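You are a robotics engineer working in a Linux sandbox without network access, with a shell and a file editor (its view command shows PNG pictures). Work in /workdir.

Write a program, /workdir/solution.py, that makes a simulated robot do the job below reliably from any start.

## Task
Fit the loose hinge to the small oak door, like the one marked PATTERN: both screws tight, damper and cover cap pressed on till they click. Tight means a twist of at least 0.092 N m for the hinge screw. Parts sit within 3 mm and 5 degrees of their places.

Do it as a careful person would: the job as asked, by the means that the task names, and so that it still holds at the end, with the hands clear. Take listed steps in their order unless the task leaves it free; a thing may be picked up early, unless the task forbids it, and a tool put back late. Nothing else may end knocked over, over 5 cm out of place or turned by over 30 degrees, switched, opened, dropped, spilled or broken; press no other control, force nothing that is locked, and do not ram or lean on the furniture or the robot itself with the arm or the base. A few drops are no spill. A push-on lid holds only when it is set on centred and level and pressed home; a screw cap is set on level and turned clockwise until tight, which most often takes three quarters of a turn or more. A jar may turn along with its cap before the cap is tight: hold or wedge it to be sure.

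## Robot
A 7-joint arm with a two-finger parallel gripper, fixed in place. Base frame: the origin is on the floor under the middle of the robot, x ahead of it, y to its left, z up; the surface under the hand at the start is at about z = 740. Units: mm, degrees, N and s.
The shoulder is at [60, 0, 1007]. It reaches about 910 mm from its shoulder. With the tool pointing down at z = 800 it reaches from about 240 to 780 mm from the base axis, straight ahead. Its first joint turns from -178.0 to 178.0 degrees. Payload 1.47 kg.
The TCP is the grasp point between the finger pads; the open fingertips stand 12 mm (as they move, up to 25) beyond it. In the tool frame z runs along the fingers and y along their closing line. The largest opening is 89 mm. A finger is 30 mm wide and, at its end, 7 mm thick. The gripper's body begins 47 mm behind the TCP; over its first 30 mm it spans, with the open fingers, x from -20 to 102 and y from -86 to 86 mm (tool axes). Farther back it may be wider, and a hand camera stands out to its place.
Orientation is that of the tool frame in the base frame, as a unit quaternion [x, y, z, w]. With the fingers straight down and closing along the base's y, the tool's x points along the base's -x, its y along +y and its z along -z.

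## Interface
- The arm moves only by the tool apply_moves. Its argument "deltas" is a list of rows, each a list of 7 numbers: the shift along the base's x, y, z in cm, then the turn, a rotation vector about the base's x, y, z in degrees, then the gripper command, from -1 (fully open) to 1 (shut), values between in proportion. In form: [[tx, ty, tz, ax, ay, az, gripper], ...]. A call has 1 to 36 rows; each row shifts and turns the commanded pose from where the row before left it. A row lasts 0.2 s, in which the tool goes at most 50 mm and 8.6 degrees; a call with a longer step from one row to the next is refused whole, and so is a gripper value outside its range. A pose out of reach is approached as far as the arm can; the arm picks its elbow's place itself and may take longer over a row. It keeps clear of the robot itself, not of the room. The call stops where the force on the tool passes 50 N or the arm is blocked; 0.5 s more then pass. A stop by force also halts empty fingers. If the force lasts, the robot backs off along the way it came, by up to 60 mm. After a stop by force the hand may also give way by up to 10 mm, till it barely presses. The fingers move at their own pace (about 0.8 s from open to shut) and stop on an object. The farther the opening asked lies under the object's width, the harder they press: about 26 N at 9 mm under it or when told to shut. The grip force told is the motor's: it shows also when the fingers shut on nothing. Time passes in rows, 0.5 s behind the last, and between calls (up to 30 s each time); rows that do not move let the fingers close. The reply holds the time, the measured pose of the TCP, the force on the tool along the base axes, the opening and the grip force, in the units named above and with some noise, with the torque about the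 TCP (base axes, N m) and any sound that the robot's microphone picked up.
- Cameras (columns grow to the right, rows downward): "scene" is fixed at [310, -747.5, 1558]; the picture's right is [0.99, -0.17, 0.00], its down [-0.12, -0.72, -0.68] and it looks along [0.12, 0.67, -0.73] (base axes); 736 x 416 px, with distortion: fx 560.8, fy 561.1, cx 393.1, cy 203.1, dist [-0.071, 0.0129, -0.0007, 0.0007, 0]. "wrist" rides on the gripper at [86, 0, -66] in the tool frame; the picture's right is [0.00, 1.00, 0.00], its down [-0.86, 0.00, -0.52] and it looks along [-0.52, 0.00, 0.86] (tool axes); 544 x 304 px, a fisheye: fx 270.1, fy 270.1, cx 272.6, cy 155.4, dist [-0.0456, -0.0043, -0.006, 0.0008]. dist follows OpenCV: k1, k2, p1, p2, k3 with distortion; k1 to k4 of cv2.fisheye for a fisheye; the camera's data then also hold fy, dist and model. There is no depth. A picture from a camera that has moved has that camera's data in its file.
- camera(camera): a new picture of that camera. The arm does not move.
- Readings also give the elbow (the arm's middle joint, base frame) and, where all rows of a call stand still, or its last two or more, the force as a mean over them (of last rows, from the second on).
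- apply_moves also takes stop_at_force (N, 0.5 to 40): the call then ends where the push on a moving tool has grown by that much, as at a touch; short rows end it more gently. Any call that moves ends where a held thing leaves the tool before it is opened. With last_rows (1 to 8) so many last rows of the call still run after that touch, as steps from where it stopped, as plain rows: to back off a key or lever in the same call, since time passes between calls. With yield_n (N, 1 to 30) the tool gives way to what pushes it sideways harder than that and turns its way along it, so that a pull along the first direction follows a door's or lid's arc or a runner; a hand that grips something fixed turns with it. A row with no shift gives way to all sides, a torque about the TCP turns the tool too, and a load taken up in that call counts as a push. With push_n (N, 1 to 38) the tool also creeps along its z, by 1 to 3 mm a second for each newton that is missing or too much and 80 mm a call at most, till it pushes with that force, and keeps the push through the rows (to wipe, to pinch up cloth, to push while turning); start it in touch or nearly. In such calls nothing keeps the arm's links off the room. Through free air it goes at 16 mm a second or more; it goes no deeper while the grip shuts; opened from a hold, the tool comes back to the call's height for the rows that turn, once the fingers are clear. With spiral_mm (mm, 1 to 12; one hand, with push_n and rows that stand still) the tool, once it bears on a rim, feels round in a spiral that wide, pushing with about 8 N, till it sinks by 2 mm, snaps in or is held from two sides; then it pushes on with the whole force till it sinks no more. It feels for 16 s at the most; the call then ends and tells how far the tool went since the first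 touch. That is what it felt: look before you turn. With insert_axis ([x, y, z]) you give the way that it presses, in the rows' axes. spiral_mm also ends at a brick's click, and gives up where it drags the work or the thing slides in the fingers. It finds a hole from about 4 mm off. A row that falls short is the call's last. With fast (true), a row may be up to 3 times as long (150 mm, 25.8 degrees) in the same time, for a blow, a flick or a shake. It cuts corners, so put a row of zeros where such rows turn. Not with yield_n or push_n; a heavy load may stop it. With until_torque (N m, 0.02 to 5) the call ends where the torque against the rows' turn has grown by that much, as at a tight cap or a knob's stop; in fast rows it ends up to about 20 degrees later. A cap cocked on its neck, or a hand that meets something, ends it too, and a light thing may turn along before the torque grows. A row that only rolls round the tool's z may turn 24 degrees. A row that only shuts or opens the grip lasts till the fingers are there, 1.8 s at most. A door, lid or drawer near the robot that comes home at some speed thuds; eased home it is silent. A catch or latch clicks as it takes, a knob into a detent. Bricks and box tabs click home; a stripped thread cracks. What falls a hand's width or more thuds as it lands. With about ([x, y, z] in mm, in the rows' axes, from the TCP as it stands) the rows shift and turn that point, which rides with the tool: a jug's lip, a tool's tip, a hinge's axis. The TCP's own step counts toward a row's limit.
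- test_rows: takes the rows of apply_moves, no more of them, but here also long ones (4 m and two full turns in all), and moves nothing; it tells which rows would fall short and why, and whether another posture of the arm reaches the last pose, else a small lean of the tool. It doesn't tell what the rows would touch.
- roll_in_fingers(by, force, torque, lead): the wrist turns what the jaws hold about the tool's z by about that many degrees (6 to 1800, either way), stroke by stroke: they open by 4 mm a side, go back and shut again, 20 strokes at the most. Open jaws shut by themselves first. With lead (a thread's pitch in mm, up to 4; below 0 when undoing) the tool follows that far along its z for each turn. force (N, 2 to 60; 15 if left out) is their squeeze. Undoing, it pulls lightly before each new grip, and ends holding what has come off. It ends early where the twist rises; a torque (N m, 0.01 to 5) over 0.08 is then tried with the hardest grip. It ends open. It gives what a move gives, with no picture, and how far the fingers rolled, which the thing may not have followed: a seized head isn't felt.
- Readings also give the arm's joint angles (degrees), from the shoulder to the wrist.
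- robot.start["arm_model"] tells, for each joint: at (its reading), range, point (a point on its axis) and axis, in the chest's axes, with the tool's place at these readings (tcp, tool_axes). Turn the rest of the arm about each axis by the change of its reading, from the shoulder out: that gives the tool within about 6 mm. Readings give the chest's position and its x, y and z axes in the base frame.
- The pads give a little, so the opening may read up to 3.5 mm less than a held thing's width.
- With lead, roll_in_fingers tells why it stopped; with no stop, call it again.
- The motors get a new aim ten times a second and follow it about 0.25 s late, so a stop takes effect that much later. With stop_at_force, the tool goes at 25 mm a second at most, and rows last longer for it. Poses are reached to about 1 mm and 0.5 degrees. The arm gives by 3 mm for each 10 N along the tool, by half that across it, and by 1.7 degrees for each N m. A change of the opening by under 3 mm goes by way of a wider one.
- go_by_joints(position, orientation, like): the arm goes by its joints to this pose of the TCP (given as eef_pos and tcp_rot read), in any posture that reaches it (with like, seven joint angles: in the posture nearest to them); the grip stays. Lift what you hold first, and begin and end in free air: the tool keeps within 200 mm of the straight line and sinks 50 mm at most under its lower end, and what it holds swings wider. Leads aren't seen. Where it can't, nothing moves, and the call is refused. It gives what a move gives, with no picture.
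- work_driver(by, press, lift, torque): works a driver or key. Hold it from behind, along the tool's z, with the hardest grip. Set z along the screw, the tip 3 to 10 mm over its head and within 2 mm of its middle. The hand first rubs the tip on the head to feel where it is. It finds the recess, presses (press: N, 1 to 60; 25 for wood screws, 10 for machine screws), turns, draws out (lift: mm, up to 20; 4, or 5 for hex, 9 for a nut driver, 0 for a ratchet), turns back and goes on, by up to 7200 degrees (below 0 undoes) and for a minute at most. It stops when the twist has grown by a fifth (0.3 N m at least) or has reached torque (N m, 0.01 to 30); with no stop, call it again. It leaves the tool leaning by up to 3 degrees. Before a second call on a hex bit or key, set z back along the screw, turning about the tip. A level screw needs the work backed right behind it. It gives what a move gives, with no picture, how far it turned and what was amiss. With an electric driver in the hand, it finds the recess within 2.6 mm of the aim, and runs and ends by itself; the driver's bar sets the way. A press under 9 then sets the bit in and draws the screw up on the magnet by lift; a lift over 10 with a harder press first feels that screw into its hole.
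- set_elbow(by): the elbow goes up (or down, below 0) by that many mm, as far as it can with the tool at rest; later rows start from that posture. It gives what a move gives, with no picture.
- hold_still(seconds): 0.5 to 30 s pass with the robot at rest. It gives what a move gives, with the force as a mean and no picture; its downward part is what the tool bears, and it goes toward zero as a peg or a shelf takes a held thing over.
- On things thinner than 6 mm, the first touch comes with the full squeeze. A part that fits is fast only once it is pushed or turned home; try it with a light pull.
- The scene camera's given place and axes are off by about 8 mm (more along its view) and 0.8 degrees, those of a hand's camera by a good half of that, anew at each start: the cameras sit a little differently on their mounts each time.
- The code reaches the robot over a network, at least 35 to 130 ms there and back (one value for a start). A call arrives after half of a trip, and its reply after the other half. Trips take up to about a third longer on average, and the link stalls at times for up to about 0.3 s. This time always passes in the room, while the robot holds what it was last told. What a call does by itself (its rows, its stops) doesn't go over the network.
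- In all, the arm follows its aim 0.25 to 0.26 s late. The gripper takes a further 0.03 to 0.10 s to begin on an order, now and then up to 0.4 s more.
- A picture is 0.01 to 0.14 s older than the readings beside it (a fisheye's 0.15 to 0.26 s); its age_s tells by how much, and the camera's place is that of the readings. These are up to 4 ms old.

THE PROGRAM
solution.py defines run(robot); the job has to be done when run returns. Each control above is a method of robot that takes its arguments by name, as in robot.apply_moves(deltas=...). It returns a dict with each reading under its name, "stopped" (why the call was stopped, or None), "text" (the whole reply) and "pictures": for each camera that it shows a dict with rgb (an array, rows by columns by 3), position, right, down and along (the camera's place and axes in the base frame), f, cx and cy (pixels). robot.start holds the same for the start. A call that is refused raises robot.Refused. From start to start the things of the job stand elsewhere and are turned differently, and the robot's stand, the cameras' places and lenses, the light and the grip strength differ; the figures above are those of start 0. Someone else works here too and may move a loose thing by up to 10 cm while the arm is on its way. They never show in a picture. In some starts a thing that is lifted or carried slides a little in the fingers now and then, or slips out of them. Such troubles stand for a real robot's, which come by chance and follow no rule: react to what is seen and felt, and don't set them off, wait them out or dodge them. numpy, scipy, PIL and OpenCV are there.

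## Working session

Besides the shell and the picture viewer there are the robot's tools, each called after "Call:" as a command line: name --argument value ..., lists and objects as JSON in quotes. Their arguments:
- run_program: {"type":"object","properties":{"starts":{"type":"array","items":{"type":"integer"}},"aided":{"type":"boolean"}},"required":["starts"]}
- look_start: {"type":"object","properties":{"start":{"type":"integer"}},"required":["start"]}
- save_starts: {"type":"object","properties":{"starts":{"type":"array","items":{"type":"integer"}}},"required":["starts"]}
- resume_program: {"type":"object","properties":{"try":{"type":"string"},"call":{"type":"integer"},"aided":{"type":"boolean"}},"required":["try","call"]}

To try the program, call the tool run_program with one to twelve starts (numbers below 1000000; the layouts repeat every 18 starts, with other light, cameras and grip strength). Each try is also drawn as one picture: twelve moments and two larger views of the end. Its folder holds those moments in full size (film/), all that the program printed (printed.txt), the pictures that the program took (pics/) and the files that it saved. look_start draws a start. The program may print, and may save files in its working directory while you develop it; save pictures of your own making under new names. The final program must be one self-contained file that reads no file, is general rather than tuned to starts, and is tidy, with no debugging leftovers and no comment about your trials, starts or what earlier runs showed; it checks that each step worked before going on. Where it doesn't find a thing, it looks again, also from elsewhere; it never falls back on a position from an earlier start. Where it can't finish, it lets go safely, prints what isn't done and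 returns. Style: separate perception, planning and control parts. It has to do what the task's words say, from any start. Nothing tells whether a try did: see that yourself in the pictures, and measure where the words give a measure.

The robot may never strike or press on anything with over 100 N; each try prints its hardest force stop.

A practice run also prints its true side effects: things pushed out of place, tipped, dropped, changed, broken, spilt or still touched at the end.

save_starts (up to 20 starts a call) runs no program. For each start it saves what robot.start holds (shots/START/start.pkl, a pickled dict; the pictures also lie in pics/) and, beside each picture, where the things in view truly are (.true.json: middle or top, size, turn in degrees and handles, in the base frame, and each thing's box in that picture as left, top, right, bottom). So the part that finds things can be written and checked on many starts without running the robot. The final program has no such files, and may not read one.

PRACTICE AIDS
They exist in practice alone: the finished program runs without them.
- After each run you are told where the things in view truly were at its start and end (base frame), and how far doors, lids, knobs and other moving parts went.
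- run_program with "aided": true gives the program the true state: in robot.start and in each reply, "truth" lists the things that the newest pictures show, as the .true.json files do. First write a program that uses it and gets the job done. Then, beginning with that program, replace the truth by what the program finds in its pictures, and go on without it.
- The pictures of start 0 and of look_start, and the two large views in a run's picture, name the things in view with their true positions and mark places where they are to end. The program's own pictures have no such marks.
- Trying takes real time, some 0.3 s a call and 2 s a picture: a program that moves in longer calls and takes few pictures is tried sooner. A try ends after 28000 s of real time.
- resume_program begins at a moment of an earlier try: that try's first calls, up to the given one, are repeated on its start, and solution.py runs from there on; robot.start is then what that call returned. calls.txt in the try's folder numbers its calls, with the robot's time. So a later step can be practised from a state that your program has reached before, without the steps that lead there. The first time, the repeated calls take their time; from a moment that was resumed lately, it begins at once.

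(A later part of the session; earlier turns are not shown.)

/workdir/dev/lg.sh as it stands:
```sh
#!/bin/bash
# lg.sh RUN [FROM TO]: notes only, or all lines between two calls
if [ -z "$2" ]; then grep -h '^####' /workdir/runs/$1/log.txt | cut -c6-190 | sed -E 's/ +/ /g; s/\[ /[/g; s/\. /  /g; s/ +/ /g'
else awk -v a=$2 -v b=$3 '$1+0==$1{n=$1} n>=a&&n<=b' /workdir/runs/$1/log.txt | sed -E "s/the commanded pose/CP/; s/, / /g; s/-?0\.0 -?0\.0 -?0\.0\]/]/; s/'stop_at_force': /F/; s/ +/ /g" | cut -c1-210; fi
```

```bash
cd /workdir; for s in 5 4 3; do echo "=== $s"; dev/lg.sh 029_start$s | cut -c1-150 | uniq; done
```

```text
=== 5
[46] == seat the hinge clock 65.8 real 146
[57] examine hinge at [-38 303 14.] 2.09 [91.1 -5.4 -0.1] mid [-37.8 302.5 14.4] true [-37.9 301.2 13.7] yaw 1 tilt 5
[57] grip hinge (array([-42., 0., 31., 0., 0., -0.]), 18, 16, 0)
[61] shows hinge True 1.22 mid [-37.8 302.5 14.4] true [-37.9 301.2 13.7] yaw 1 tilt 5
[67] shows hinge True 1.13 mid [-35 0.3 57.9] true [-35.6 0.7 57.7] yaw -90 tilt 0
[69] lower hinge -0.1 [0.11 -0.48] 
[82] examine hinge at [-36 -1 36.] 1.87 [0.1 0 -0.1] mid [-35.6 -0.2 36.4] true [-36.4 -0 35.7] yaw -90 tilt 0
[83] == set the first screw clock 117.2 real 189
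[94] examine screw at [-102 -207 8.] 2.23 [-39 0 0.] mid [-102.1 -207.5 8.3] true [-102 -207.2 7.7] yaw -146 tilt 0
[94] grip screw (array([0., 0., 19., 0., 0., -0.]), 9, 12, 0)
[98] shows screw True 0.58 mid [-102.1 -207.5 8.3] true [-102 -207.2 7.7] yaw -146 tilt 0
[105] shows screw True 0.31 mid [7 24.3 53 ] true [6.8 23.3 54.7] yaw -23 tilt 1
[107] lower screw -0.7 [0.26 -0.16] 
[110] bites True
[113] finger pitch 0 stroke 90
[131] proud 3.8
[143] proud -0.5
[143] == set the second screw clock 281.5 real 295
[155] examine screw at [-135 -237 8.] 2.05 [-45 0 0.] mid [-135.1 -236.5 8.3] true [-135.3 -236.2 7.7] yaw 115 tilt 0
[155] grip screw (array([0., 0., 19., 0., 0., -0.]), 9, 12, 0)
[159] shows screw True 0.61 mid [-135.1 -236.5 8.3] true [-135.3 -236.2 7.7] yaw 115 tilt 0
[166] shows screw True 0.49 mid [6.9 -24.1 52.7] true [6.1 -24 52.7] yaw 166 tilt 2
[168] lower screw 2.7 [-0.55 0.28] 
[170] lower screw 2.9 [-0.25 0.3 ] 
[173] lower screw 2.6 [0.24 -0.23] 
[176] lower screw 0.2 [-0.02 0.5 ] 
[179] bites True
[182] finger pitch 0 stroke 60
[206] proud 4.9
While trying to set the second screw: it slipped out of the fingers.
[224] finger pitch 0 stroke 60
While trying to set the second screw: it slipped out of the fingers.
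[238] finger pitch 0 stroke 60
While trying to set the second screw: it slipped out of the fingers.
[247] finger pitch 0 stroke 60
While trying to set the second screw: it slipped out of the fingers.
[257] finger pitch 0 stroke 60
While trying to set the second screw: it slipped out of the fingers.
[265] finger pitch 0 stroke 60
While trying to set the second screw: it slipped out of the fingers.
[274] finger pitch 0 stroke 60
While trying to set the second screw: it slipped out of the fingers.
[278] == withdraw clock 575.6 real 491
Not done: set the second screw, tighten the screws, put the screwdriver back, measure the fixed hinge, press the damper on, press the cover cap on.
[284] real 496
=== 4
[46] == seat the hinge clock 69.8 real 169
[59] examine hinge at [-36 248 15.] 2.13 [81.5 -5 0.1] mid [-35.3 247.9 14.5] true [-35.3 247.2 14.1] yaw -9 tilt 5
[59] grip hinge None
[59] grip hinge (array([-40.7, -5.8, 43.2, -150.8, 32 , 3.3]), 18, 16, 94)
While trying to seat the hinge: the fingers did not get down to the hinge.
[81] examine hinge at [-35 248 15.] 1.99 [82.4 -5.4 -0.2] mid [-34.5 248.2 14.3] true [-34.3 247.2 14.1] yaw -8 tilt 5
[81] grip hinge None
[81] grip hinge (array([-40.7, -5.8, 43.2, 29.2, -32 , -3.3]), 18, 16, 94)
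[85] shows hinge True 1.26 mid [-34.5 248.2 14.3] true [-34.3 247.2 14.1] yaw -8 tilt 5
While trying to seat the hinge: it slipped out of the fingers.
[103] examine hinge at [-32 249 17.] 1.89 [92 -5.1 -0 ] mid [-35.7 249.6 14.4] true [-35.3 249.2 14.1] yaw 2 tilt 5
[103] grip hinge None
[103] grip hinge (array([-36.7, -5.8, 35.6, -154.8, 14.1, -6.6]), 18, 8, 70)
[107] shows hinge True 0.68 mid [-35.7 249.6 14.4] true [-35.3 249.2 14.1] yaw 2 tilt 5
While trying to seat the hinge: the fingers did not get down to the hinge.
[124] examine hinge at [-36 250 14.] 1.97 [92 -5.4 -0 ] mid [-35.6 249.3 14.2] true [-35.3 248.2 14.1] yaw 2 tilt 5
[124] grip hinge None
[124] grip hinge (array([-36.7, -5.8, 35.6, 25.2, -14.1, 6.6]), 18, 8, 70)
[130] shows hinge True 1.27 mid [-35.6 249.3 14.2] true [-35.3 248.2 14.1] yaw 2 tilt 5
While trying to seat the hinge: the fingers did not get down to the hinge.
[147] examine hinge at [-36 249 14.] 2.04 [91.9 -5.1 0.3] mid [-35 248.9 14.2] true [-35.3 248.2 14.1] yaw 2 tilt 5
[147] grip hinge None
[147] grip hinge (array([-28.4, -0 , 40.6, 180 , -42 , 0 ]), 18, 8, 66)
[153] shows hinge True 1.23 mid [-35 248.9 14.2] true [-35.3 248.2 14.1] yaw 2 tilt 5
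[162] lower hinge -0.7 [0.2 0.57] 
[174] examine hinge at [-91 354 11.] 1.95 [177.4 -14.7 0.2] mid [-91.4 353.9 10.8] true [-90.4 354.2 11.1] yaw 87 tilt 14
[174] grip hinge (array([-42., 0., 31., 180., 0., 0.]), 18, 16, 0)
[179] shows hinge True 1.00 mid [-91.4 353.9 10.8] true [-90.4 354.2 11.1] yaw 87 tilt 14
[185] shows hinge True 1.05 mid [-36.1 0.1 59.6] true [-37.3 0.2 60.1] yaw -90 tilt 0
[187] lower hinge -0.1 [0.82 0.34] 
[199] examine hinge at [-35 0 36.] 2.10 [0.4 0 0.3] mid [-35.1 -0.7 35.9] true [-36.3 -0.8 36.1] yaw -90 tilt 0
[200] == set the first screw clock 302.2 real 341
[209] examine screw at [-125 7 8.] 2.48 [0 0 0.] mid [-125.1 7.2 8.3] true [-124.3 8.1 8.1] yaw 34 tilt 0
[209] grip screw (array([0., 0., 19., -30., 0., -0.]), 9, 12, 0)
[213] shows screw True 0.71 mid [-125.1 7.2 8.3] true [-124.3 8.1 8.1] yaw 34 tilt 0
[220] shows screw True 0.23 mid [6.5 24.5 51.6] true [6.7 24.2 52.1] yaw 144 tilt 0
[222] lower screw 2.9 [1.12 0.93] 
[224] lower screw 0.6 [-0.37 -0.04] 
[227] bites True
[230] finger pitch 0 stroke 90
[248] proud 4.1
While trying to set the first screw: it slipped out of the fingers.
[262] finger pitch 0 stroke 90
While trying to set the first screw: it slipped out of the fingers.
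[270] finger pitch 0 stroke 90
While trying to set the first screw: it slipped out of the fingers.
[279] finger pitch 0 stroke 90
While trying to set the first screw: it slipped out of the fingers.
[287] finger pitch 0 stroke 90
While trying to set the first screw: it slipped out of the fingers.
[299] finger pitch 0 stroke 90
While trying to set the first screw: it slipped out of the fingers.
[308] finger pitch 0 stroke 90
While trying to set the first screw: it slipped out of the fingers.
[313] == withdraw clock 544.3 real 491
Not done: set the first screw, set the second screw, tighten the screws, put the screwdriver back, measure the fixed hinge, press the damper on, press
[319] real 495
=== 3
[46] == seat the hinge clock 73.3 real 154
[55] examine hinge at [-138 239 11.] 1.90 [-103.9 -14.3 -0.2] mid [-138 238.9 10.8] true [-137.9 240.3 11.1] yaw 166 tilt 14
[55] grip hinge (array([-42., 0., 31., 0., 0., -0.]), 18, 16, 0)
[59] shows hinge True 1.21 mid [-138 238.9 10.8] true [-137.9 240.3 11.1] yaw 166 tilt 14
[65] shows hinge True 1.06 mid [-35.1 0.4 58.2] true [-36.7 0.4 59.1] yaw -90 tilt 0
[67] lower hinge -0.4 [0.45 0.48] 
[79] examine hinge at [-35 0 36.] 1.93 [0.2 -0.2 -0.2] mid [-36 -0.3 35.8] true [-36.7 0.4 36.1] yaw -90 tilt 0
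[80] == set the first screw clock 125.3 real 195
[89] examine screw at [-145 32 8.] 2.21 [-87 0 0.] mid [-143.9 32.1 8.3] true [-143.8 33.3 8.1] yaw -107 tilt 0
[89] grip screw (array([-1.2, -0.3, 20.2, 15 , -10 , -0 ]), 9, 12, 20)
[93] shows screw False 0.04 mid [-143.9 32.1 8.3] true [-201.8 79.3 3.1] yaw -117 tilt 79
[103] examine screw at [-144 32 8.] none true [-201.8 79.3 3.1] yaw -117 tilt 79
[115] cands screw 1.82 [-212 -50 8.] 1.55 [-202 78 4.] 1.35 [-7 163 34.]
[124] examine screw at [-212 -50 8.] 2.00 [-87 0 0.] mid [-210.9 -48.7 8.3] true [-210.7 -47.7 8.1] yaw -157 tilt 0
While trying to set the first screw: the screw is no longer where it was.
[135] examine screw at [-211 -49 8.] 2.04 [-90 0 0.] mid [-210.9 -48.8 8.3] true [-210.7 -47.7 8.1] yaw -157 tilt 0
[135] grip screw (array([-1.2, -0.3, 20.2, 15 , -10 , -0 ]), 9, 12, 20)
[139] shows screw True 0.65 mid [-210.9 -48.8 8.3] true [-210.7 -47.7 8.1] yaw -157 tilt 0
[145] shows screw True 0.40 mid [6.4 23.1 53 ] true [6.2 23.4 53.1] yaw -116 tilt 0
[147] lower screw 0.5 [-0.36 0.34] 
[150] bites True
[153] finger pitch 5 stroke 45
[184] proud 4.4
[195] proud 2.4
[195] == set the second screw clock 395.6 real 367
[209] examine screw at [68 -314 23.] 1.48 [84 80 -0.] mid [68.6 -315.4 22.9] true [6.2 24.4 31.1] yaw -132 tilt 0
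[209] grip screw None
While trying to set the second screw: the screw cannot be gripped where it is.
[224] examine screw at [69 -315 23.] none true [6.2 24.4 31.1] yaw -132 tilt 0
[236] cands screw 1.58 [69 -396 27.] 0.92 [472 219 4.] 0.92 [-202 78 8.] 0.80 [460 203 4.]
[245] examine screw at [69 -396 27.] 1.51 [-80 80 0.] mid [69.1 -391.9 22.9] true [6.2 24.4 31.1] yaw -132 tilt 0
[245] grip screw None
While trying to set the second screw: the screw cannot be gripped where it is.
[256] examine screw at [69 -392 23.] none true [6.2 24.4 31.1] yaw -132 tilt 0
[268] cands screw 1.68 [69 -314 23.] 1.19 [472 -197 4.] 1.17 [473 -208 4.] 0.82 [461 -50 4.]
[282] examine screw at [69 -314 23.] none true [6.2 24.4 31.1] yaw -132 tilt 0
[293] examine screw at [472 -197 4.] none true [6.2 24.4 31.1] yaw -132 tilt 0
[325] cands screw 1.43 [-202 78 4.] 1.37 [68 -316 23.] 1.07 [72 -223 23.] 0.89 [72 -273 23.]
[334] examine screw at [-202 78 4.] 1.74 [146 80 0.] mid [-201 78.8 3.9] true [-201.8 79.3 3.1] yaw -117 tilt 79
[334] grip screw None
[334] grip screw (array([-18.6, -0 , 15.3, 180 , 20 , -0 ]), 9, 12, 60)
[340] shows screw True 0.37 mid [-201 78.8 3.9] true [-201.8 79.3 3.1] yaw -117 tilt 79
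[347] lower screw -0.4 [0.57 0.25] 
[359] examine screw at [-213 69 8.] 2.15 [-87 0 0.] mid [-212.3 68.5 8.3] true [-212.8 69.3 8.1] yaw -116 tilt 0
[359] grip screw (array([-2.7, -0.7, 21.6, 15 , -20 , -0 ]), 9, 12, 30)
[363] shows screw True 0.58 mid [-212.3 68.5 8.3] true [-212.8 69.3 8.1] yaw -116 tilt 0
[370] shows screw True 0.55 mid [6.4 -24.1 53.3] true [5.3 -23.6 54.1] yaw -49 tilt 1
[372] lower screw 0.6 [0.48 0.72] 
[375] bites True
[378] finger pitch 15 stroke 68
While trying to set the second screw: it slipped out of the fingers.
[393] finger pitch 15 stroke 68
While trying to set the second screw: it slipped out of the fingers.
[406] finger pitch 15 stroke 68
While trying to set the second screw: it slipped out of the fingers.
[416] finger pitch 15 stroke 68
While trying to set the second screw: it slipped out of the fingers.
[424] finger pitch 15 stroke 68
While trying to set the second screw: it slipped out of the fingers.
[430] == withdraw clock 778.4 real 631
Not done: set the second screw, tighten the screws, put the screwdriver back, measure the fixed hinge, press the damper on, press the cover cap on.
[436] real 635
```

```bash
cd /workdir && dev/lg.sh 029_start5 225 252
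```

```text
225 480.1 apply 1 [0.0 0.0 24.0 ] -> [7.4 -25.5 101.0] hd -22 F [0.5 -0.4 0.6] Mz -0.01 gap 15.0 q [28 43 -3 76 2 61 3] 
226 481.4 go_by 1 [0 0 0 0 0 0] -> [5.8 -24.2 101.3] hd 4 F [-0.1 -0.5 -0.4] Mz 0.01 gap 15.0 q [25 43 2 76 -2 61 -22] 
227 482.9 apply 1 [0.0 0.0 -25.0 ] -> [6.4 -24.5 76.8] hd 4 F [0.2 0.0 0.0] Mz -0.03 gap 15.0 q [25 45 2 77 -2 58 -22] 
228 487.9 apply 13 [0.0 0.0 -13.8 ] -> [5.2 -23.9 61.6] hd 4 F [-0.5 0.5 -0.3] Mz 0.04 gap 15.0 q [26 46 1 78 -1 56 -22] 
229 491.7 apply 13 [0.0 0.0 -0.3 ] -> [5.9 -23.6 62.0] hd 4 F [-0.2 0.8 0.6] Mz -0.02 gap 14.6 q [25 46 2 78 -2 57 -21] 
230 495.5 apply 13 [0.0 0.0 -0.3 ] -> [5.5 -24.2 61.4] hd 4 F [-0.1 0.8 -0.6] Mz -0.01 gap 15.2 q [26 46 1 78 -1 56 -22] 
231 500.1 apply 13 [0.0 0.0 -0.3 ] -> [5.7 -22.8 61.5] hd 4 F [-0.2 -0.3 0.7] Mz -0.02 gap 14.6 q [25 46 2 78 -2 57 -21] 
232 503.9 apply 13 [0.0 0.0 -0.3 ] -> [10.7 -18.1 62.5] hd 5 F [2.0 6.8 -1.3] Mz -0.13 gap 15.4 q [26 46 2 78 -1 56 -22] 
233 507.7 apply 13 [0.0 0.0 -0.3 ] -> [10.7 -18.7 61.7] hd 4 F [2.5 6.7 -1.0] Mz -0.17 gap 15.4 q [26 46 1 77 -1 56 -22] 
234 509.6 apply 13 [0.0 0.0 -0.3 ] -> [6.3 -23.8 60.8] hd -11 F [-0.3 0.8 0.7] Mz -0.01 gap 0.0 q [28 46 -2 78 1 56 -8] ['stopped in row 6: the held thing left the tool; CP is now the measured one']
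#### While trying to set the second screw: it slipped out of the fingers.
235 511.8 apply 3 [0.0 0.0 0.0 ] -> [5.5 -25.9 60.7] hd -11 F [0.66 0.52 0.04] Mz 0.03 gap 14.8 q [28 46 -2 78 1 56 -8] 
236 512.8 apply 1 [0.0 0.0 0.0 ] -> [6.4 -26.7 61.0] hd -11 F [1.06 -0.75 0.13] Mz 0.0 gap 22.7 q [28 46 -2 77 1 56 -8] 
237 513.9 apply 2 [0.0 0.0 15.0 ] -> [6.7 -24.7 76.6] hd -11 F [-0.1 -0.1 -0.1] Mz 0.0 gap 22.7 q [28 45 -2 77 1 58 -8] 
238 514.9 apply 1 [0.0 0.0 0.0 ] -> [6.6 -24.9 76.6] hd -11 F [0.29 -0.14 0.21] Mz 0.0 gap 14.7 q [28 45 -2 77 1 58 -8] 
#### [238] finger pitch 0 stroke 60
239 516.0 apply 1 [0.0 0.0 25.0 ] -> [4.7 -25.7 100.0] hd -11 F [-0.3 0.4 -0.5] Mz 0.01 gap 14.7 q [28 43 -2 76 1 61 -8] 
240 517.0 go_by 1 [0 0 0 0 0 0] -> [5.9 -24.0 101.1] hd 4 F [0.3 0.7 -0.1] Mz 0.03 gap 14.7 q [26 43 1 76 -1 61 -22] 
241 518.0 apply 1 [0.0 0.0 -24.1 ] -> [6.3 -24.3 77.1] hd 4 F [-0.1 0.4 -0.4] Mz 0.01 gap 14.7 q [26 45 1 77 -1 58 -22] 
242 522.2 apply 13 [0.0 0.0 -13.8 ] -> [6.3 -23.4 62.6] hd 4 F [0.8 -0.2 0.5] Mz -0.01 gap 14.7 q [25 46 2 78 -2 56 -21] 
243 524.2 apply 13 [0.0 0.0 -0.3 ] -> [6.2 -23.0 60.9] hd -12 F [-0.9 0.0 0.9] Mz 0.01 gap 0.0 q [27 46 0 77 0 57 -7] ['stopped in row 6: the held thing left the tool; CP is now the measured one']
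#### While trying to set the second screw: it slipped out of the fingers.
244 525.6 apply 3 [0.0 0.0 0.0 ] -> [7.2 -23.5 61.4] hd -12 F [0.87 0.75 0.53] Mz -0.03 gap 14.8 q [27 46 0 77 0 57 -7] 
245 526.6 apply 1 [0.0 0.0 0.0 ] -> [6.6 -25.2 61.1] hd -12 F [3.37 0.64 0.33] Mz -0.06 gap 22.5 q [27 46 0 77 0 56 -7] 
246 527.8 apply 2 [0.0 0.0 15.0 ] -> [5.7 -23.1 75.7] hd -12 F [-0.6 -0.2 0.0] Mz 0.0 gap 23.1 q [27 45 0 77 0 58 -7] 
247 528.8 apply 1 [0.0 0.0 0.0 ] -> [6.4 -23.1 75.6] hd -12 F [-0.08 -0.01 0.11] Mz 0.02 gap 14.5 q [27 45 0 77 0 58 -7] 
#### [247] finger pitch 0 stroke 60
248 530.0 apply 1 [0.0 0.0 25.0 ] -> [5.6 -23.8 98.8] hd -12 F [0.3 -0.6 0.0] Mz 0.01 gap 14.5 q [27 43 0 76 0 61 -7] 
249 531.1 go_by 1 [0 0 0 0 0 0] -> [5.4 -24.5 101.3] hd 4 F [-0.6 -0.9 0.3] Mz -0.02 gap 14.5 q [25 43 3 76 -2 61 -22] 
250 532.1 apply 1 [0.0 0.0 -24.2 ] -> [6.2 -25.2 77.1] hd 4 F [-0.5 0.4 -0.2] Mz 0.03 gap 14.5 q [26 45 1 76 -1 59 -22] 
251 536.3 apply 13 [0.0 0.0 -13.8 ] -> [10.7 -19.4 64.1] hd 5 F [2.8 8.6 -1.9] Mz -0.18 gap 15.5 q [25 46 2 77 -2 56 -22] 
252 540.0 apply 13 [0.0 0.0 -0.3 ] -> [6.4 -23.5 63.2] hd 4 F [0.7 0.9 0.2] Mz -0.01 gap 14.8 q [26 46 1 77 -1 57 -22] 
```

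```bash
cd /workdir && dev/lg.sh 029_start5 183 222 | cut -c1-130; dev/lg.sh 029_start4 248 260| cut -c1-130; dev/lg.sh 029_start3 378 394| cut -c1-130; for s in 0 6 7 8 9 10 11 12; do echo $s $(dev/lg.sh 029_start$s | grep -E 'proud|finger pitch' | cut -d']' -f2 | tr -d '\n'); done
```

```text
183 338.5 apply 2 [0.0 0.0 49.0 ] -> [4.8 -21.5 128.0] hd -56 F [0.6 0.5 -0.6] Mz 0.01 gap 14.8 q [27 41 -1 75 0 64 37] 
184 340.5 go_by 1 [0 0 0 0 0 0] -> [6.2 -23.7 126.7] hd 4 F [0.0 0.6 -0.3] Mz 0.01 gap 14.8 q [25 41 2 74 -1 64 -22] 
185 341.5 apply 2 [0.0 0.0 -50.0 ] -> [4.7 -23.6 77.2] hd 4 F [0.3 -0.8 0.4] Mz 0.02 gap 14.8 q [25 44 2 78 -1 58 -22] 
186 345.9 apply 13 [0.0 0.0 -9.0 ] -> [5.8 -23.8 67.1] hd 4 F [0.4 0.4 -0.1] Mz -0.01 gap 14.8 q [25 46 2 77 -2 58 -21] 
187 350.5 apply 13 [0.0 0.0 -0.3 ] -> [7.3 -23.7 68.6] hd 4 F [0.8 0.5 1.0] Mz 0.03 gap 14.8 q [26 45 1 77 -1 57 -22] 
188 354.3 apply 13 [0.0 0.0 -0.3 ] -> [6.9 -25.1 67.4] hd 4 F [-0.3 -0.7 0.0] Mz 0.04 gap 14.8 q [25 46 2 77 -2 57 -22] 
189 358.7 apply 13 [0.0 0.0 -0.3 ] -> [5.4 -24.6 66.9] hd 4 F [0.7 -0.7 -0.3] Mz -0.01 gap 14.8 q [26 45 1 78 -1 57 -22] 
190 362.7 apply 13 [0.0 0.0 -0.3 ] -> [5.7 -24.4 66.9] hd 4 F [-0.1 -0.5 -1.5] Mz -0.02 gap 14.8 q [25 46 2 78 -2 57 -22] 
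191 366.3 apply 13 [0.0 0.0 -0.3 ] -> [5.9 -24.7 66.2] hd 4 F [0.3 0.6 0.7] Mz 0.0 gap 14.8 q [26 46 1 78 -1 57 -22] 
192 370.5 apply 13 [0.0 0.0 -0.3 ] -> [6.2 -23.5 65.5] hd 4 F [0.4 -0.4 -0.9] Mz 0.02 gap 14.8 q [25 46 2 77 -2 57 -22] 
193 374.2 apply 13 [0.0 0.0 -0.3 ] -> [5.8 -24.6 65.3] hd 4 F [0.2 -0.1 -0.1] Mz 0.01 gap 14.8 q [26 46 1 78 -1 57 -22] 
194 378.0 apply 13 [0.0 0.0 -0.3 ] -> [6.1 -24.5 64.5] hd 4 F [0.3 0.0 0.5] Mz 0.02 gap 14.8 q [25 46 2 78 -2 57 -22] 
195 381.6 apply 13 [0.0 0.0 -0.3 ] -> [5.1 -26.2 63.6] hd 4 F [0.2 -1.1 -0.2] Mz 0.0 gap 14.8 q [26 46 1 77 -1 57 -22] 
196 385.3 apply 13 [0.0 0.0 -0.3 ] -> [5.6 -23.7 64.3] hd 4 F [-0.1 -1.1 -0.6] Mz -0.01 gap 14.8 q [27 46 0 78 0 56 -23] 
197 389.7 apply 13 [0.0 0.0 -0.3 ] -> [6.2 -22.4 63.2] hd 4 F [-0.1 0.4 -0.1] Mz 0.0 gap 14.8 q [26 46 1 77 -1 57 -22] 
198 393.3 apply 13 [0.0 0.0 -0.3 ] -> [10.7 -20.1 63.4] hd 4 F [6.8 6.0 -3.0] Mz -0.15 gap 16.0 q [27 46 0 77 0 56 -22] 
199 397.0 apply 13 [0.0 0.0 -0.3 ] -> [10.7 -20.1 62.9] hd 4 F [6.6 6.0 -3.3] Mz -0.17 gap 16.4 q [26 46 1 77 -1 56 -22] 
200 400.6 apply 13 [0.0 0.0 -0.3 ] -> [10.8 -20.1 63.1] hd 5 F [4.5 5.8 -0.4] Mz -0.12 gap 16.2 q [27 46 0 77 0 56 -22] 
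201 404.7 apply 13 [0.0 0.0 -0.3 ] -> [10.7 -20.4 62.7] hd 4 F [6.5 6.3 -3.2] Mz -0.13 gap 16.2 q [26 46 1 78 -1 56 -22] 
202 408.7 apply 13 [0.0 0.0 -0.3 ] -> [10.8 -20.3 62.4] hd 4 F [6.2 7.1 -2.7] Mz -0.13 gap 16.2 q [27 46 0 78 0 56 -23] 
203 413.9 apply 13 [0.0 0.0 -0.3 ] -> [7.0 -23.1 60.9] hd 4 F [-0.1 0.2 -0.4] Mz 0.0 gap 14.8 q [26 46 1 77 -1 57 -22] 
204 415.9 apply 2 [0.0 0.0 14.7 ] -> [6.4 -23.5 75.5] hd 4 F [0.0 -0.2 -0.1] Mz -0.01 gap 3.6 q [26 45 1 77 -1 58 -22] 
205 420.7 apply 28 [0.1 -0.3 -17.4 0.1 0.0 -0.1] {F4} -> [6.2 -24.3 66.9] hd 4 F [0.4 0.3 1.5] Mz -0.02 gap 3.2 q [26 46 1 77 -1 5
206 422.1 apply 2 [0.0 0.0 9.7 ] -> [5.6 -24.3 76.0] hd 4 F [0.4 0.7 0.8] Mz -0.01 gap 15.3 q [26 45 1 77 -1 58 -22] 
#### [206] proud 4.9
207 426.5 apply 13 [0.0 0.0 -13.8 ] -> [6.5 -24.6 63.6] hd 4 F [-0.7 -0.5 0.2] Mz -0.03 gap 14.9 q [25 46 2 78 -2 56 -22] 
208 430.4 apply 13 [0.0 0.0 -0.3 ] -> [6.5 -24.0 61.7] hd 4 F [-1.1 0.2 0.0] Mz -0.04 gap 14.9 q [26 46 1 77 -1 56 -22] 
209 434.0 apply 13 [0.0 0.0 -0.3 ] -> [6.1 -24.3 61.7] hd 4 F [-0.5 0.3 -0.4] Mz 0.0 gap 14.9 q [25 46 2 78 -2 56 -22] 
210 437.8 apply 13 [0.0 0.0 -0.3 ] -> [6.3 -24.1 61.4] hd 4 F [-0.3 0.4 -0.4] Mz 0.01 gap 14.9 q [26 46 1 78 -1 56 -22] 
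211 441.5 apply 13 [0.0 0.0 -0.3 ] -> [6.6 -23.9 61.2] hd 4 F [0.2 -0.4 1.0] Mz 0.0 gap 14.9 q [25 46 2 77 -2 56 -22] 
212 445.2 apply 13 [0.0 0.0 -0.3 ] -> [5.2 -24.5 60.6] hd 4 F [0.3 1.1 0.7] Mz 0.0 gap 14.9 q [26 46 1 78 -1 56 -22] 
213 449.8 apply 13 [0.0 0.0 -0.3 ] -> [6.3 -22.3 61.4] hd 4 F [-0.3 0.4 0.3] Mz -0.03 gap 14.9 q [25 46 2 78 -1 56 -22] 
214 453.6 apply 12 [0.0 0.0 -0.2 ] -> [6.2 -24.4 61.3] hd 4 F [0.5 0.4 0.0] Mz 0.01 gap 14.9 q [26 46 1 78 -1 56 -22] 
215 457.0 apply 12 [0.0 0.0 0.0 ] -> [10.7 -20.4 61.6] hd 4 F [4.9 5.7 -2.0] Mz -0.12 gap 15.8 q [26 46 2 77 -2 56 -21] 
216 460.6 apply 12 [0.0 0.0 0.0 ] -> [5.1 -24.6 60.4] hd 4 F [0.4 -0.7 -0.5] Mz 0.01 gap 14.6 q [26 46 1 78 0 56 -22] 
217 464.2 apply 12 [0.0 0.0 0.0 ] -> [10.7 -20.3 61.4] hd 4 F [6.0 5.5 -1.8] Mz -0.12 gap 16.2 q [26 46 2 77 -1 56 -22] 
218 468.0 apply 12 [0.0 0.0 0.0 ] -> [5.9 -23.7 61.0] hd 4 F [0.6 -1.1 -0.6] Mz 0.01 gap 14.2 q [26 46 1 78 0 56 -22] 
219 471.8 apply 12 [0.0 0.0 0.0 ] -> [10.8 -19.6 62.5] hd 4 F [3.3 5.5 -0.7] Mz -0.09 gap 15.1 q [26 46 2 77 -2 56 -22] 
220 473.7 apply 12 [0.0 0.0 0.0 ] -> [7.6 -23.3 62.7] hd -22 F [-0.6 -1.0 0.0] Mz -0.01 gap 0.0 q [29 46 -3 78 2 56 3] ['stopped i
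#### While trying to set the second screw: it slipped out of the fingers.
221 475.8 apply 3 [0.0 0.0 0.0 ] -> [7.3 -25.7 61.8] hd -22 F [-0.09 0.0 0.0] Mz 0.0 gap 14.6 q [28 46 -3 78 2 56 2] 
222 476.9 apply 1 [0.0 0.0 0.0 ] -> [7.4 -25.6 61.8] hd -22 F [0.04 -0.38 0.03] Mz 0.01 gap 22.8 q [28 46 -3 78 2 56 2] 
248 410.4 apply 2 [0.0 0.0 10.7 ] -> [5.9 24.4 76.8] hd 80 F [0.6 -0.3 0.7] Mz 0.02 gap 14.4 q [-32 45 0 77 0 58 -112] 
#### [248] proud 4.1
249 415.0 apply 17 [0.0 0.0 -14.6 ] -> [6.8 24.6 61.7] hd 80 F [0.7 0.9 -0.9] Mz 0.03 gap 14.8 q [-34 46 2 77 -1 57 -112] 
250 419.6 apply 17 [0.0 0.0 -0.5 ] -> [6.6 24.6 62.5] hd 80 F [0.0 -0.4 0.3] Mz -0.01 gap 15.0 q [-33 46 1 77 -1 56 -112] 
251 424.1 apply 17 [0.0 0.0 -0.5 ] -> [6.6 24.3 62.2] hd 80 F [0.2 -0.2 -1.4] Mz 0.0 gap 14.9 q [-33 46 1 77 -1 56 -112] 
252 428.4 apply 16 [0.0 0.0 -0.4 ] -> [6.6 25.3 61.5] hd 80 F [-0.3 0.1 -1.0] Mz 0.01 gap 14.9 q [-33 46 1 77 -1 56 -112] 
253 432.7 apply 16 [0.0 0.0 0.0 ] -> [6.3 24.1 61.9] hd 80 F [-0.1 -0.4 -0.2] Mz 0.02 gap 14.9 q [-33 46 1 77 0 57 -112] 
254 436.9 apply 16 [0.0 0.0 0.0 ] -> [4.7 23.3 61.5] hd 80 F [-1.1 0.1 0.0] Mz -0.03 gap 14.9 q [-33 46 0 77 0 57 -112] 
255 441.6 apply 16 [0.0 0.0 0.0 ] -> [6.9 24.6 61.4] hd 80 F [0.1 0.0 0.2] Mz 0.02 gap 14.9 q [-32 46 0 77 0 57 -113] 
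256 445.9 apply 16 [0.0 0.0 0.0 ] -> [6.9 24.9 60.1] hd 80 F [-0.4 0.0 -0.5] Mz 0.01 gap 14.9 q [-32 46 0 77 0 56 -113] 
257 450.9 apply 16 [0.0 0.0 0.0 ] -> [6.2 24.8 61.3] hd 80 F [-0.6 -0.4 -0.3] Mz -0.01 gap 14.9 q [-32 46 -1 77 1 57 -113] 
258 453.0 apply 16 [0.0 0.0 0.0 ] -> [5.4 23.6 61.4] hd 35 F [-0.9 -0.2 0.6] Mz -0.03 gap 0.1 q [-27 46 -9 77 8 56 -72] ['stopped 
#### While trying to set the first screw: it slipped out of the fingers.
259 454.4 apply 3 [0.0 0.0 0.0 ] -> [5.4 23.6 61.4] hd 35 F [-0.1 0.08 0.22] Mz 0.03 gap 14.8 q [-27 46 -9 77 8 56 -72] 
260 455.5 apply 1 [0.0 0.0 0.0 ] -> [5.4 23.6 61.5] hd 35 F [0.08 -0.45 0.04] Mz 0.03 gap 22.8 q [-27 46 -9 77 8 56 -72] 
378 629.6 apply 1 [0.0 0.0 0.0 ] -> [6.5 -22.3 80.5] hd -87 F [0.12 0.23 0.02] Mz 0.0 gap 15.0 q [40 58 -9 61 -4 46 36] 
#### [378] finger pitch 15 stroke 68
379 631.3 apply 2 [0.0 0.0 49.3 ] -> [6.4 -22.3 130.7] hd -87 F [1.4 0.0 -0.1] Mz 0.0 gap 15.0 q [40 54 -9 58 -4 51 35] 
380 633.8 go_by 1 [0 0 0 0 0 0] -> [0.8 -18.5 129.7] hd -12 F [-0.1 -0.4 -0.1] Mz 0.01 gap 15.0 q [28 62 4 41 8 67 -51] 
381 635.0 apply 2 [5.1 3.2 -50.0 ] -> [3.1 -22.7 80.5] hd -12 F [0.8 0.9 -0.1] Mz -0.02 gap 15.0 q [28 66 4 41 8 63 -52] 
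382 641.1 apply 23 [0.0 0.0 -11.5 ] -> [3.5 -22.9 69.3] hd -12 F [0.8 -0.2 -0.4] Mz -0.01 gap 15.0 q [28 67 4 43 9 61 -52] 
383 647.0 apply 23 [0.0 0.0 -0.4 ] -> [3.5 -23.1 68.9] hd -12 F [0.2 -0.5 0.2] Mz 0.0 gap 15.3 q [28 67 3 43 9 61 -52] 
384 653.0 apply 23 [0.0 0.0 -0.4 ] -> [3.8 -22.7 69.8] hd -12 F [-0.2 -0.8 0.6] Mz 0.01 gap 14.7 q [28 67 5 42 7 62 -51] 
385 658.8 apply 23 [0.0 0.0 -0.4 ] -> [4.0 -23.4 68.2] hd -12 F [-0.9 0.4 0.3] Mz 0.0 gap 14.7 q [28 67 5 42 8 61 -52] 
386 664.5 apply 23 [0.0 0.0 -0.4 ] -> [3.9 -23.5 68.6] hd -12 F [-1.1 0.1 -0.1] Mz -0.01 gap 14.7 q [28 67 4 42 9 61 -52] 
387 670.3 apply 23 [0.0 0.0 -0.4 ] -> [3.8 -24.0 69.2] hd -12 F [-0.2 0.3 -0.3] Mz 0.01 gap 14.7 q [28 67 4 42 9 61 -52] 
388 676.3 apply 23 [0.0 0.0 -0.4 ] -> [3.1 -24.3 68.8] hd -12 F [0.2 -0.7 -0.5] Mz 0.04 gap 14.7 q [27 67 6 42 7 61 -52] 
389 678.6 apply 23 [0.0 0.0 -0.4 ] -> [2.4 -25.3 70.3] hd -37 F [0.4 0.5 0.7] Mz 0.0 gap 0.0 q [33 61 -3 54 10 51 -28] ['stopped i
#### While trying to set the second screw: it slipped out of the fingers.
390 680.2 apply 3 [0.0 0.0 0.0 ] -> [3.3 -25.0 70.0] hd -36 F [0.01 -0.01 0.38] Mz -0.04 gap 14.8 q [33 61 -3 54 10 52 -27] 
391 681.3 apply 1 [0.0 0.0 0.0 ] -> [3.4 -25.0 70.0] hd -36 F [0.02 0.09 -0.27] Mz 0.0 gap 22.7 q [33 61 -3 54 10 52 -27] 
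392 682.3 apply 2 [0.0 0.0 15.0 ] -> [2.6 -25.6 85.8] hd -37 F [-0.3 0.9 0.2] Mz 0.01 gap 22.7 q [33 60 -3 53 10 53 -27] 
393 683.3 apply 1 [0.0 0.0 0.0 ] -> [2.6 -25.5 85.3] hd -37 F [0.25 0.11 0.11] Mz 0.0 gap 14.9 q [33 60 -3 53 10 53 -27] 
#### [393] finger pitch 15 stroke 68
394 684.7 apply 1 [0.0 0.0 19.4 ] -> [3.8 -25.5 105.6] hd -37 F [0.7 -1.2 0.6] Mz -0.04 gap 14.9 q [33 59 -3 52 10 56 -27] 
0 finger pitch 0 stroke 90 proud 4.1 proud -0.4 finger pitch 0 stroke 60 proud 4.8 proud 0.9
6 finger pitch 0 stroke 90 proud 4.0 proud -0.2 finger pitch 0 stroke 75 proud 4.1 proud -0.3
7 finger pitch 0 stroke 82 proud 3.4 proud -0.5 finger pitch 0 stroke 60 proud 4.1 proud -0.5
8 finger pitch 0 stroke 90 proud 3.2 proud -0.1 finger pitch 0 stroke 60 proud 4.1 proud 0.4
9 finger pitch 0 stroke 90 proud 4.0 proud -0.2 finger pitch 0 stroke 68 proud 5.2 proud 0.9
10 finger pitch 0 stroke 90 proud 3.9 proud -0.6 finger pitch 0 stroke 60 proud 4.4 proud 0.2
11 finger pitch 0 stroke 90 proud 3.2 proud -0.7 finger pitch 0 stroke 68 proud 4.3 proud -0.6
12 finger pitch 0 stroke 82 proud 4.1 proud -0.3 finger pitch 0 stroke 60 proud 4.4 proud -0.2
```

```bash
cd /workdir && wc -l src/* && cat src/00_head* src/50_job* src/90_run*
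```

```text
   98 src/00_head.py
  192 src/10_shapes.py
  222 src/20_view.py
  168 src/21_parts.py
   67 src/22_scene.py
   17 src/23_hold.py
   76 src/30_kin.py
   33 src/31_plan.py
  116 src/32_grips.py
  184 src/33_planner.py
  105 src/40_arm.py
  228 src/41_worker.py
  197 src/50_job.py
    9 src/90_run.py
 1712 total
"""Fit a cup hinge to a door: seat it, drive both screws tight, clip on the damper and the cover cap.

The file has five parts: geometry, shapes of the things, perception, planning, and control with the job itself.
Lengths are in mm, angles in degrees, poses are 4 x 4 matrices in the base frame unless named otherwise.
"""
import itertools
from contextlib import suppress
from dataclasses import dataclass, replace
from functools import cache, cached_property, partial
from typing import Callable

import cv2
import numpy as np
from scipy.spatial.transform import Rotation

# ======================================================================================================================
# Geometry
# ======================================================================================================================

X, Y, Z = np.eye(3)


def rot(vector):
    return Rotation.from_rotvec(np.asarray(vector, float), degrees=True).as_matrix()


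def rotvec(matrix):
    return Rotation.from_matrix(matrix).as_rotvec(degrees=True)


def pose(position=(0, 0, 0), rotation=np.eye(3)):
    result = np.eye(4)
    result[:3, :3], result[:3, 3] = rotation, position
    return result


def shift(x=0.0, y=0.0, z=0.0):
    return pose((x, y, z))


def turn(x=0.0, y=0.0, z=0.0):
    return pose(rotation=rot((x, y, z)))


def inverse(frame):
    return pose(-frame[:3, :3].T @ frame[:3, 3], frame[:3, :3].T)


def apply(frame, points):
    return np.asarray(points, float) @ frame[:3, :3].T + frame[:3, 3]


def norm(vectors):
    return np.linalg.norm(vectors, axis=-1)


def unit(vectors):
    return vectors / (norm(vectors)[..., None] + 1e-12)


def wrap(angle):
    return (angle + 180) % 360 - 180


def bearing(vector):
    return np.degrees(np.arctan2(vector[..., 1], vector[..., 0]))


def angle_between(a, b):
    return np.degrees(np.arccos(np.clip(unit(a) @ unit(b), -1, 1)))


def distance(frame, other):
    return norm(frame[:3, 3] - other[:3, 3])


def hand_down(heading, pitch=0.0):
    """Tool orientation with the fingers down and the camera's side towards heading; pitch swings the tips that way."""
    return rot(heading * Z) @ np.diag([1.0, -1, -1]) @ rot(pitch * Y)


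def heading_of(tool):
    """The heading of a tool pose (or of many) that points roughly down."""
    return np.degrees(np.arctan2(tool[..., 0, 1] + tool[..., 1, 0], tool[..., 0, 0] - tool[..., 1, 1]))


def lattice(*axes):
    return np.stack(np.meshgrid(*axes, indexing="ij"), -1).astype(float)


def score_of(entry):
    return entry[0]


class Trouble(Exception):
    """A step did not work."""


# ======================================================================================================================
# The job
# ======================================================================================================================

LEAD, THREAD, RECESS = 2.0, 10, 3   # the screw's advance in a turn, its way in, and the depth of its cross
HEAD = 2                            # from the middle of the screw's head to its top
TIGHT = 0.25                        # N m, with a good margin over what the hinge screw needs


def helix(frame, turns, hold, push=0.0, floor=-np.inf):
    """Tool poses that turn a screw in from its frame, pressing on by push mm but sinking no lower than floor."""
    return [frame @ shift(z=max(floor, LEAD * (angle - turns[0]) / 360 - push)) @ turn(z=angle) @ hold for angle in turns]


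class Job:
    """The steps of fitting the hinge. Each checks its own result and may be run again after a Trouble."""

    def __init__(self, worker):
        self.worker, self.arm, self.scene = worker, worker.arm, worker.scene
        self.holes = {screw: self.scene.jig @ place for screw, place in zip(self.scene.screws, SCREW_PLACES)}
        self.proud = {}        # how far each started screw still stands out
        self.fast = set()      # the screws that are tight and the clips that have clicked

    def fits_at(self, thing, frame):
        """A test of whether a hold lets the hand put the thing in that frame and open there."""
        planner = self.worker.planner(thing)
        return lambda hold: planner.free([frame @ hold, shift(z=HOVER) @ frame @ hold], GRIPS[thing.shape][0].width + 10).all()

    def seat_hinge(self):
        worker, hinge, place = self.worker, self.scene.hinge, self.scene.jig @ HINGE_PLACE
        for _ in range(4):
            worker.locate(hinge)
            if distance(hinge.frame, place) < 2 and angle_between(hinge.frame[:3, 0], place[:3, 0]) < 2.5:
                return
            worker.fetch(hinge, self.fits_at(hinge, place))
            worker.insert(place, 15, 8, 2)
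            worker.release()
        raise Trouble("the hinge does not sit square in its hole")

    def bites(self):
        """Whether the held screw withstands a light pull."""
        seated = self.arm.tool
        self.arm.move(shift(z=2.5) @ seated, rest=3)
        load = self.arm.load
        self.arm.move(seated)
        return load < -2

    def start_screw(self, screw, hole):
        """Set a screw into its hole and turn it with the fingers until its thread bites."""
        worker, planner, mouth = self.worker, self.worker.planner(screw), shift(z=THREAD) @ hole
        worker.locate(screw)
        worker.fetch(screw, lambda hold: len(planner.stroke(mouth, hold, 18)) > 5)
        turns = planner.stroke(mouth, worker.hold, 18)[:19]
        if len(turns) < 3:
            raise Trouble("the screw cannot be turned as it is held")
        mouth, turns = mouth @ turn(z=turns[0]), turns - turns[0]
        for place in worker.approaches(mouth, 14):
            height = worker.lower(place, 6, 3)
            if abs(height) < 1.6:
                self.proud[screw] = THREAD - LEAD * np.ptp(turns) / 360
                self.arm.move(*helix(place, turns, worker.hold, push=2 - height))
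                if self.bites():
                    return worker.release(8, 14)
                del self.proud[screw]
                self.arm.move(*helix(shift(z=6) @ place, turns, worker.hold)[::-1])

    def finger_stroke(self, screw, hole):
        """The most upright hold, just clear of the flange, with which the fingers can turn the screw, and its turns."""
        planner = self.worker.planner(screw)
        holds = [shift(z=-1.3) @ pinch(0, pitch) for pitch in range(0, 31, 5)]
        strokes = [planner.stroke(hole, hold, 15) for hold in holds]
        best = np.argmax([len(turns) * 0.85 ** index for index, turns in enumerate(strokes)])
        if len(strokes[best]) < 3:
            raise Trouble("the fingers cannot turn the screw there")
        return holds[best], strokes[best]

    def feel_head(self, screw, hole, above):
        """Measure with the shut fingertips how far the screw stands out."""
        self.arm.move(above, 3)
        self.arm.touch(THREAD + 8)
        tips = inverse(hole) @ self.arm.tool @ shift(z=fingertip(0))
        self.proud[screw] = tips[:3, 3] @ tips[:3, 2] / tips[2, 2] - HEAD
        screw.frame = shift(z=self.proud[screw]) @ hole
        self.arm.move(above, 15)
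        if self.proud[screw] < -1.5:
            del self.proud[screw]
            raise Trouble("the screw is not in its hole")

    def run_down(self, screw, hole):
        """Turn the started screw in with the fingers, as deep as they get it."""
        hold, turns = self.finger_stroke(screw, hole)
        upright = hold[2, 2] < -0.9999
        swing, least, sunk = (20, -0.5, 2.7) if upright else (8.4, 2.5, 5)
        turns = turns[::2] if upright else turns
        above = shift(z=THREAD + 8) @ hole @ turn(z=turns[0]) @ hold
        self.worker.travel(above)
        for _ in range(5):
            for proud in np.arange(self.proud[screw], max(least, self.proud[screw] - 6), -LEAD * np.ptp(turns) / 360):
                height = max(0, proud - sunk)
                back = [shift(z=height + 2) @ hole @ turn(z=angle) @ hold for angle in turns[::-1]]
                self.arm.move(shift(z=-2) @ back[-1], 0, *helix(shift(z=height) @ hole, turns, hold, 1, -height), 15, *back,
                              swing=swing)
            self.feel_head(screw, hole, above)
            if self.proud[screw] < least + 1.7:
                return
        raise Trouble("the screw does not go down")

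    def set_screw(self, screw):
        if screw not in self.proud:
            self.start_screw(screw, self.holes[screw])
        self.arm.grip(15)
        self.run_down(screw, self.holes[screw])

    def drive(self, screw, hole):
        """Turn the screw with the held screwdriver, in quarter turns, until the twist says that it is tight."""
        worker, proud = self.worker, max(0, self.proud[screw])
        bottom = shift(z=HEAD - RECESS) @ hole
        turns = worker.planner().stroke(bottom, worker.hold, 27)
        if len(turns) < 13:
            raise Trouble("the screwdriver cannot be turned as it is held")
        turns = turns[len(turns) // 2 - 6:][:13]
        bottom, turns, clear = bottom @ turn(z=turns[0]), turns - turns[0], proud + RECESS + 3
        for place in worker.approaches(bottom, 14):
            for _ in range(int(4 * (proud + 1.5) / LEAD)):
                height = worker.lower(place, clear, 4)
                if not -2 < height < proud + RECESS + 1:
                    break
                if not self.arm.move(*helix(place, turns, worker.hold, 3 - height), swing=3.8, until_torque=TIGHT):
                    self.fast.add(screw)
                    return self.arm.lift(14, step=4)
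                engaged = (worker.held_frame - place)[2, 3] < proud + 1
                self.arm.move(*helix(shift(z=clear + 1) @ place, turns, worker.hold)[::-1], step=4)
                if not engaged:
                    break

    def tighten(self):
        worker, driver = self.worker, self.scene.driver
        planner, loose = worker.planner(driver), [screw for screw in self.holes if screw not in self.fast]
        if not loose:
            return
        worker.locate(driver)
        worker.fetch(driver, lambda hold: all(len(planner.stroke(self.holes[screw], hold, 27)) > 14 for screw in loose))
        for screw in loose:
            self.drive(screw, self.holes[screw])

    def put_driver_back(self):
        worker, driver = self.worker, self.scene.driver
        if worker.held:
            worker.park()
        for _ in range(3):
            worker.locate(driver)
            if distance(driver.frame, self.scene.jig @ DRIVER_PLACE) < 4:
                return
            worker.rearrange(driver)
        raise Trouble("the screwdriver is not in its stand")

    def clip_on(self, clip, offset):
        """Press the damper or the cap onto the hinge's arm until it clicks, and see that it stays."""
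        worker, seat = self.worker, self.scene.hinge.frame @ offset
        if clip not in self.fast:
            worker.locate(clip)
            worker.fetch(clip, self.fits_at(clip, seat))
            clicks = self.arm.clicks
            for place in worker.approaches(seat, 24):
                worker.lower(place, 11, 20)
                if self.arm.clicks > clicks:
                    break
            self.fast.add(clip)
            worker.release()
        if not shows(worker.look_at(clip.middle, 160, 2), clip.shape, seat):
            self.fast.remove(clip)
            raise Trouble(f"the {clip.shape.name} did not stay on")

    def steps(self):
        return [("seat the hinge", self.seat_hinge),
                ("set the first screw", partial(self.set_screw, self.scene.screws[0])),
                ("set the second screw", partial(self.set_screw, self.scene.screws[1])),
                ("tighten the screws", self.tighten),
                ("put the screwdriver back", self.put_driver_back),
                ("measure the fixed hinge", partial(self.worker.locate, self.scene.hinge)),
                ("press the damper on", partial(self.clip_on, self.scene.damper, DAMPER_PLACE)),
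                ("press the cover cap on", partial(self.clip_on, self.scene.cap, CAP_PLACE))]


def persist(worker, name, step, tries=7):
    """Run a step until it works, with the hand made empty and clear before each new try; False if it never does."""
    for attempt in range(tries):
        try:
            if attempt:
                worker.recover()
            step()
            return True
        except (Trouble, worker.arm.robot.Refused) as trouble:
            print(f"While trying to {name}: {trouble}.")
    return False


def run(robot):
    worker = Worker(robot)
    home = worker.arm.tool
    if not persist(worker, "find the work", worker.get_bearings, 2):
        print("Not done: the whole job.")
        return
    undone = list(itertools.dropwhile(lambda step: persist(worker, *step), Job(worker).steps()))
    persist(worker, "withdraw", partial(worker.withdraw, home), 3)
    print(f"Not done: {', '.join(name for name, _ in undone)}." if undone else "The hinge is fitted.")
```

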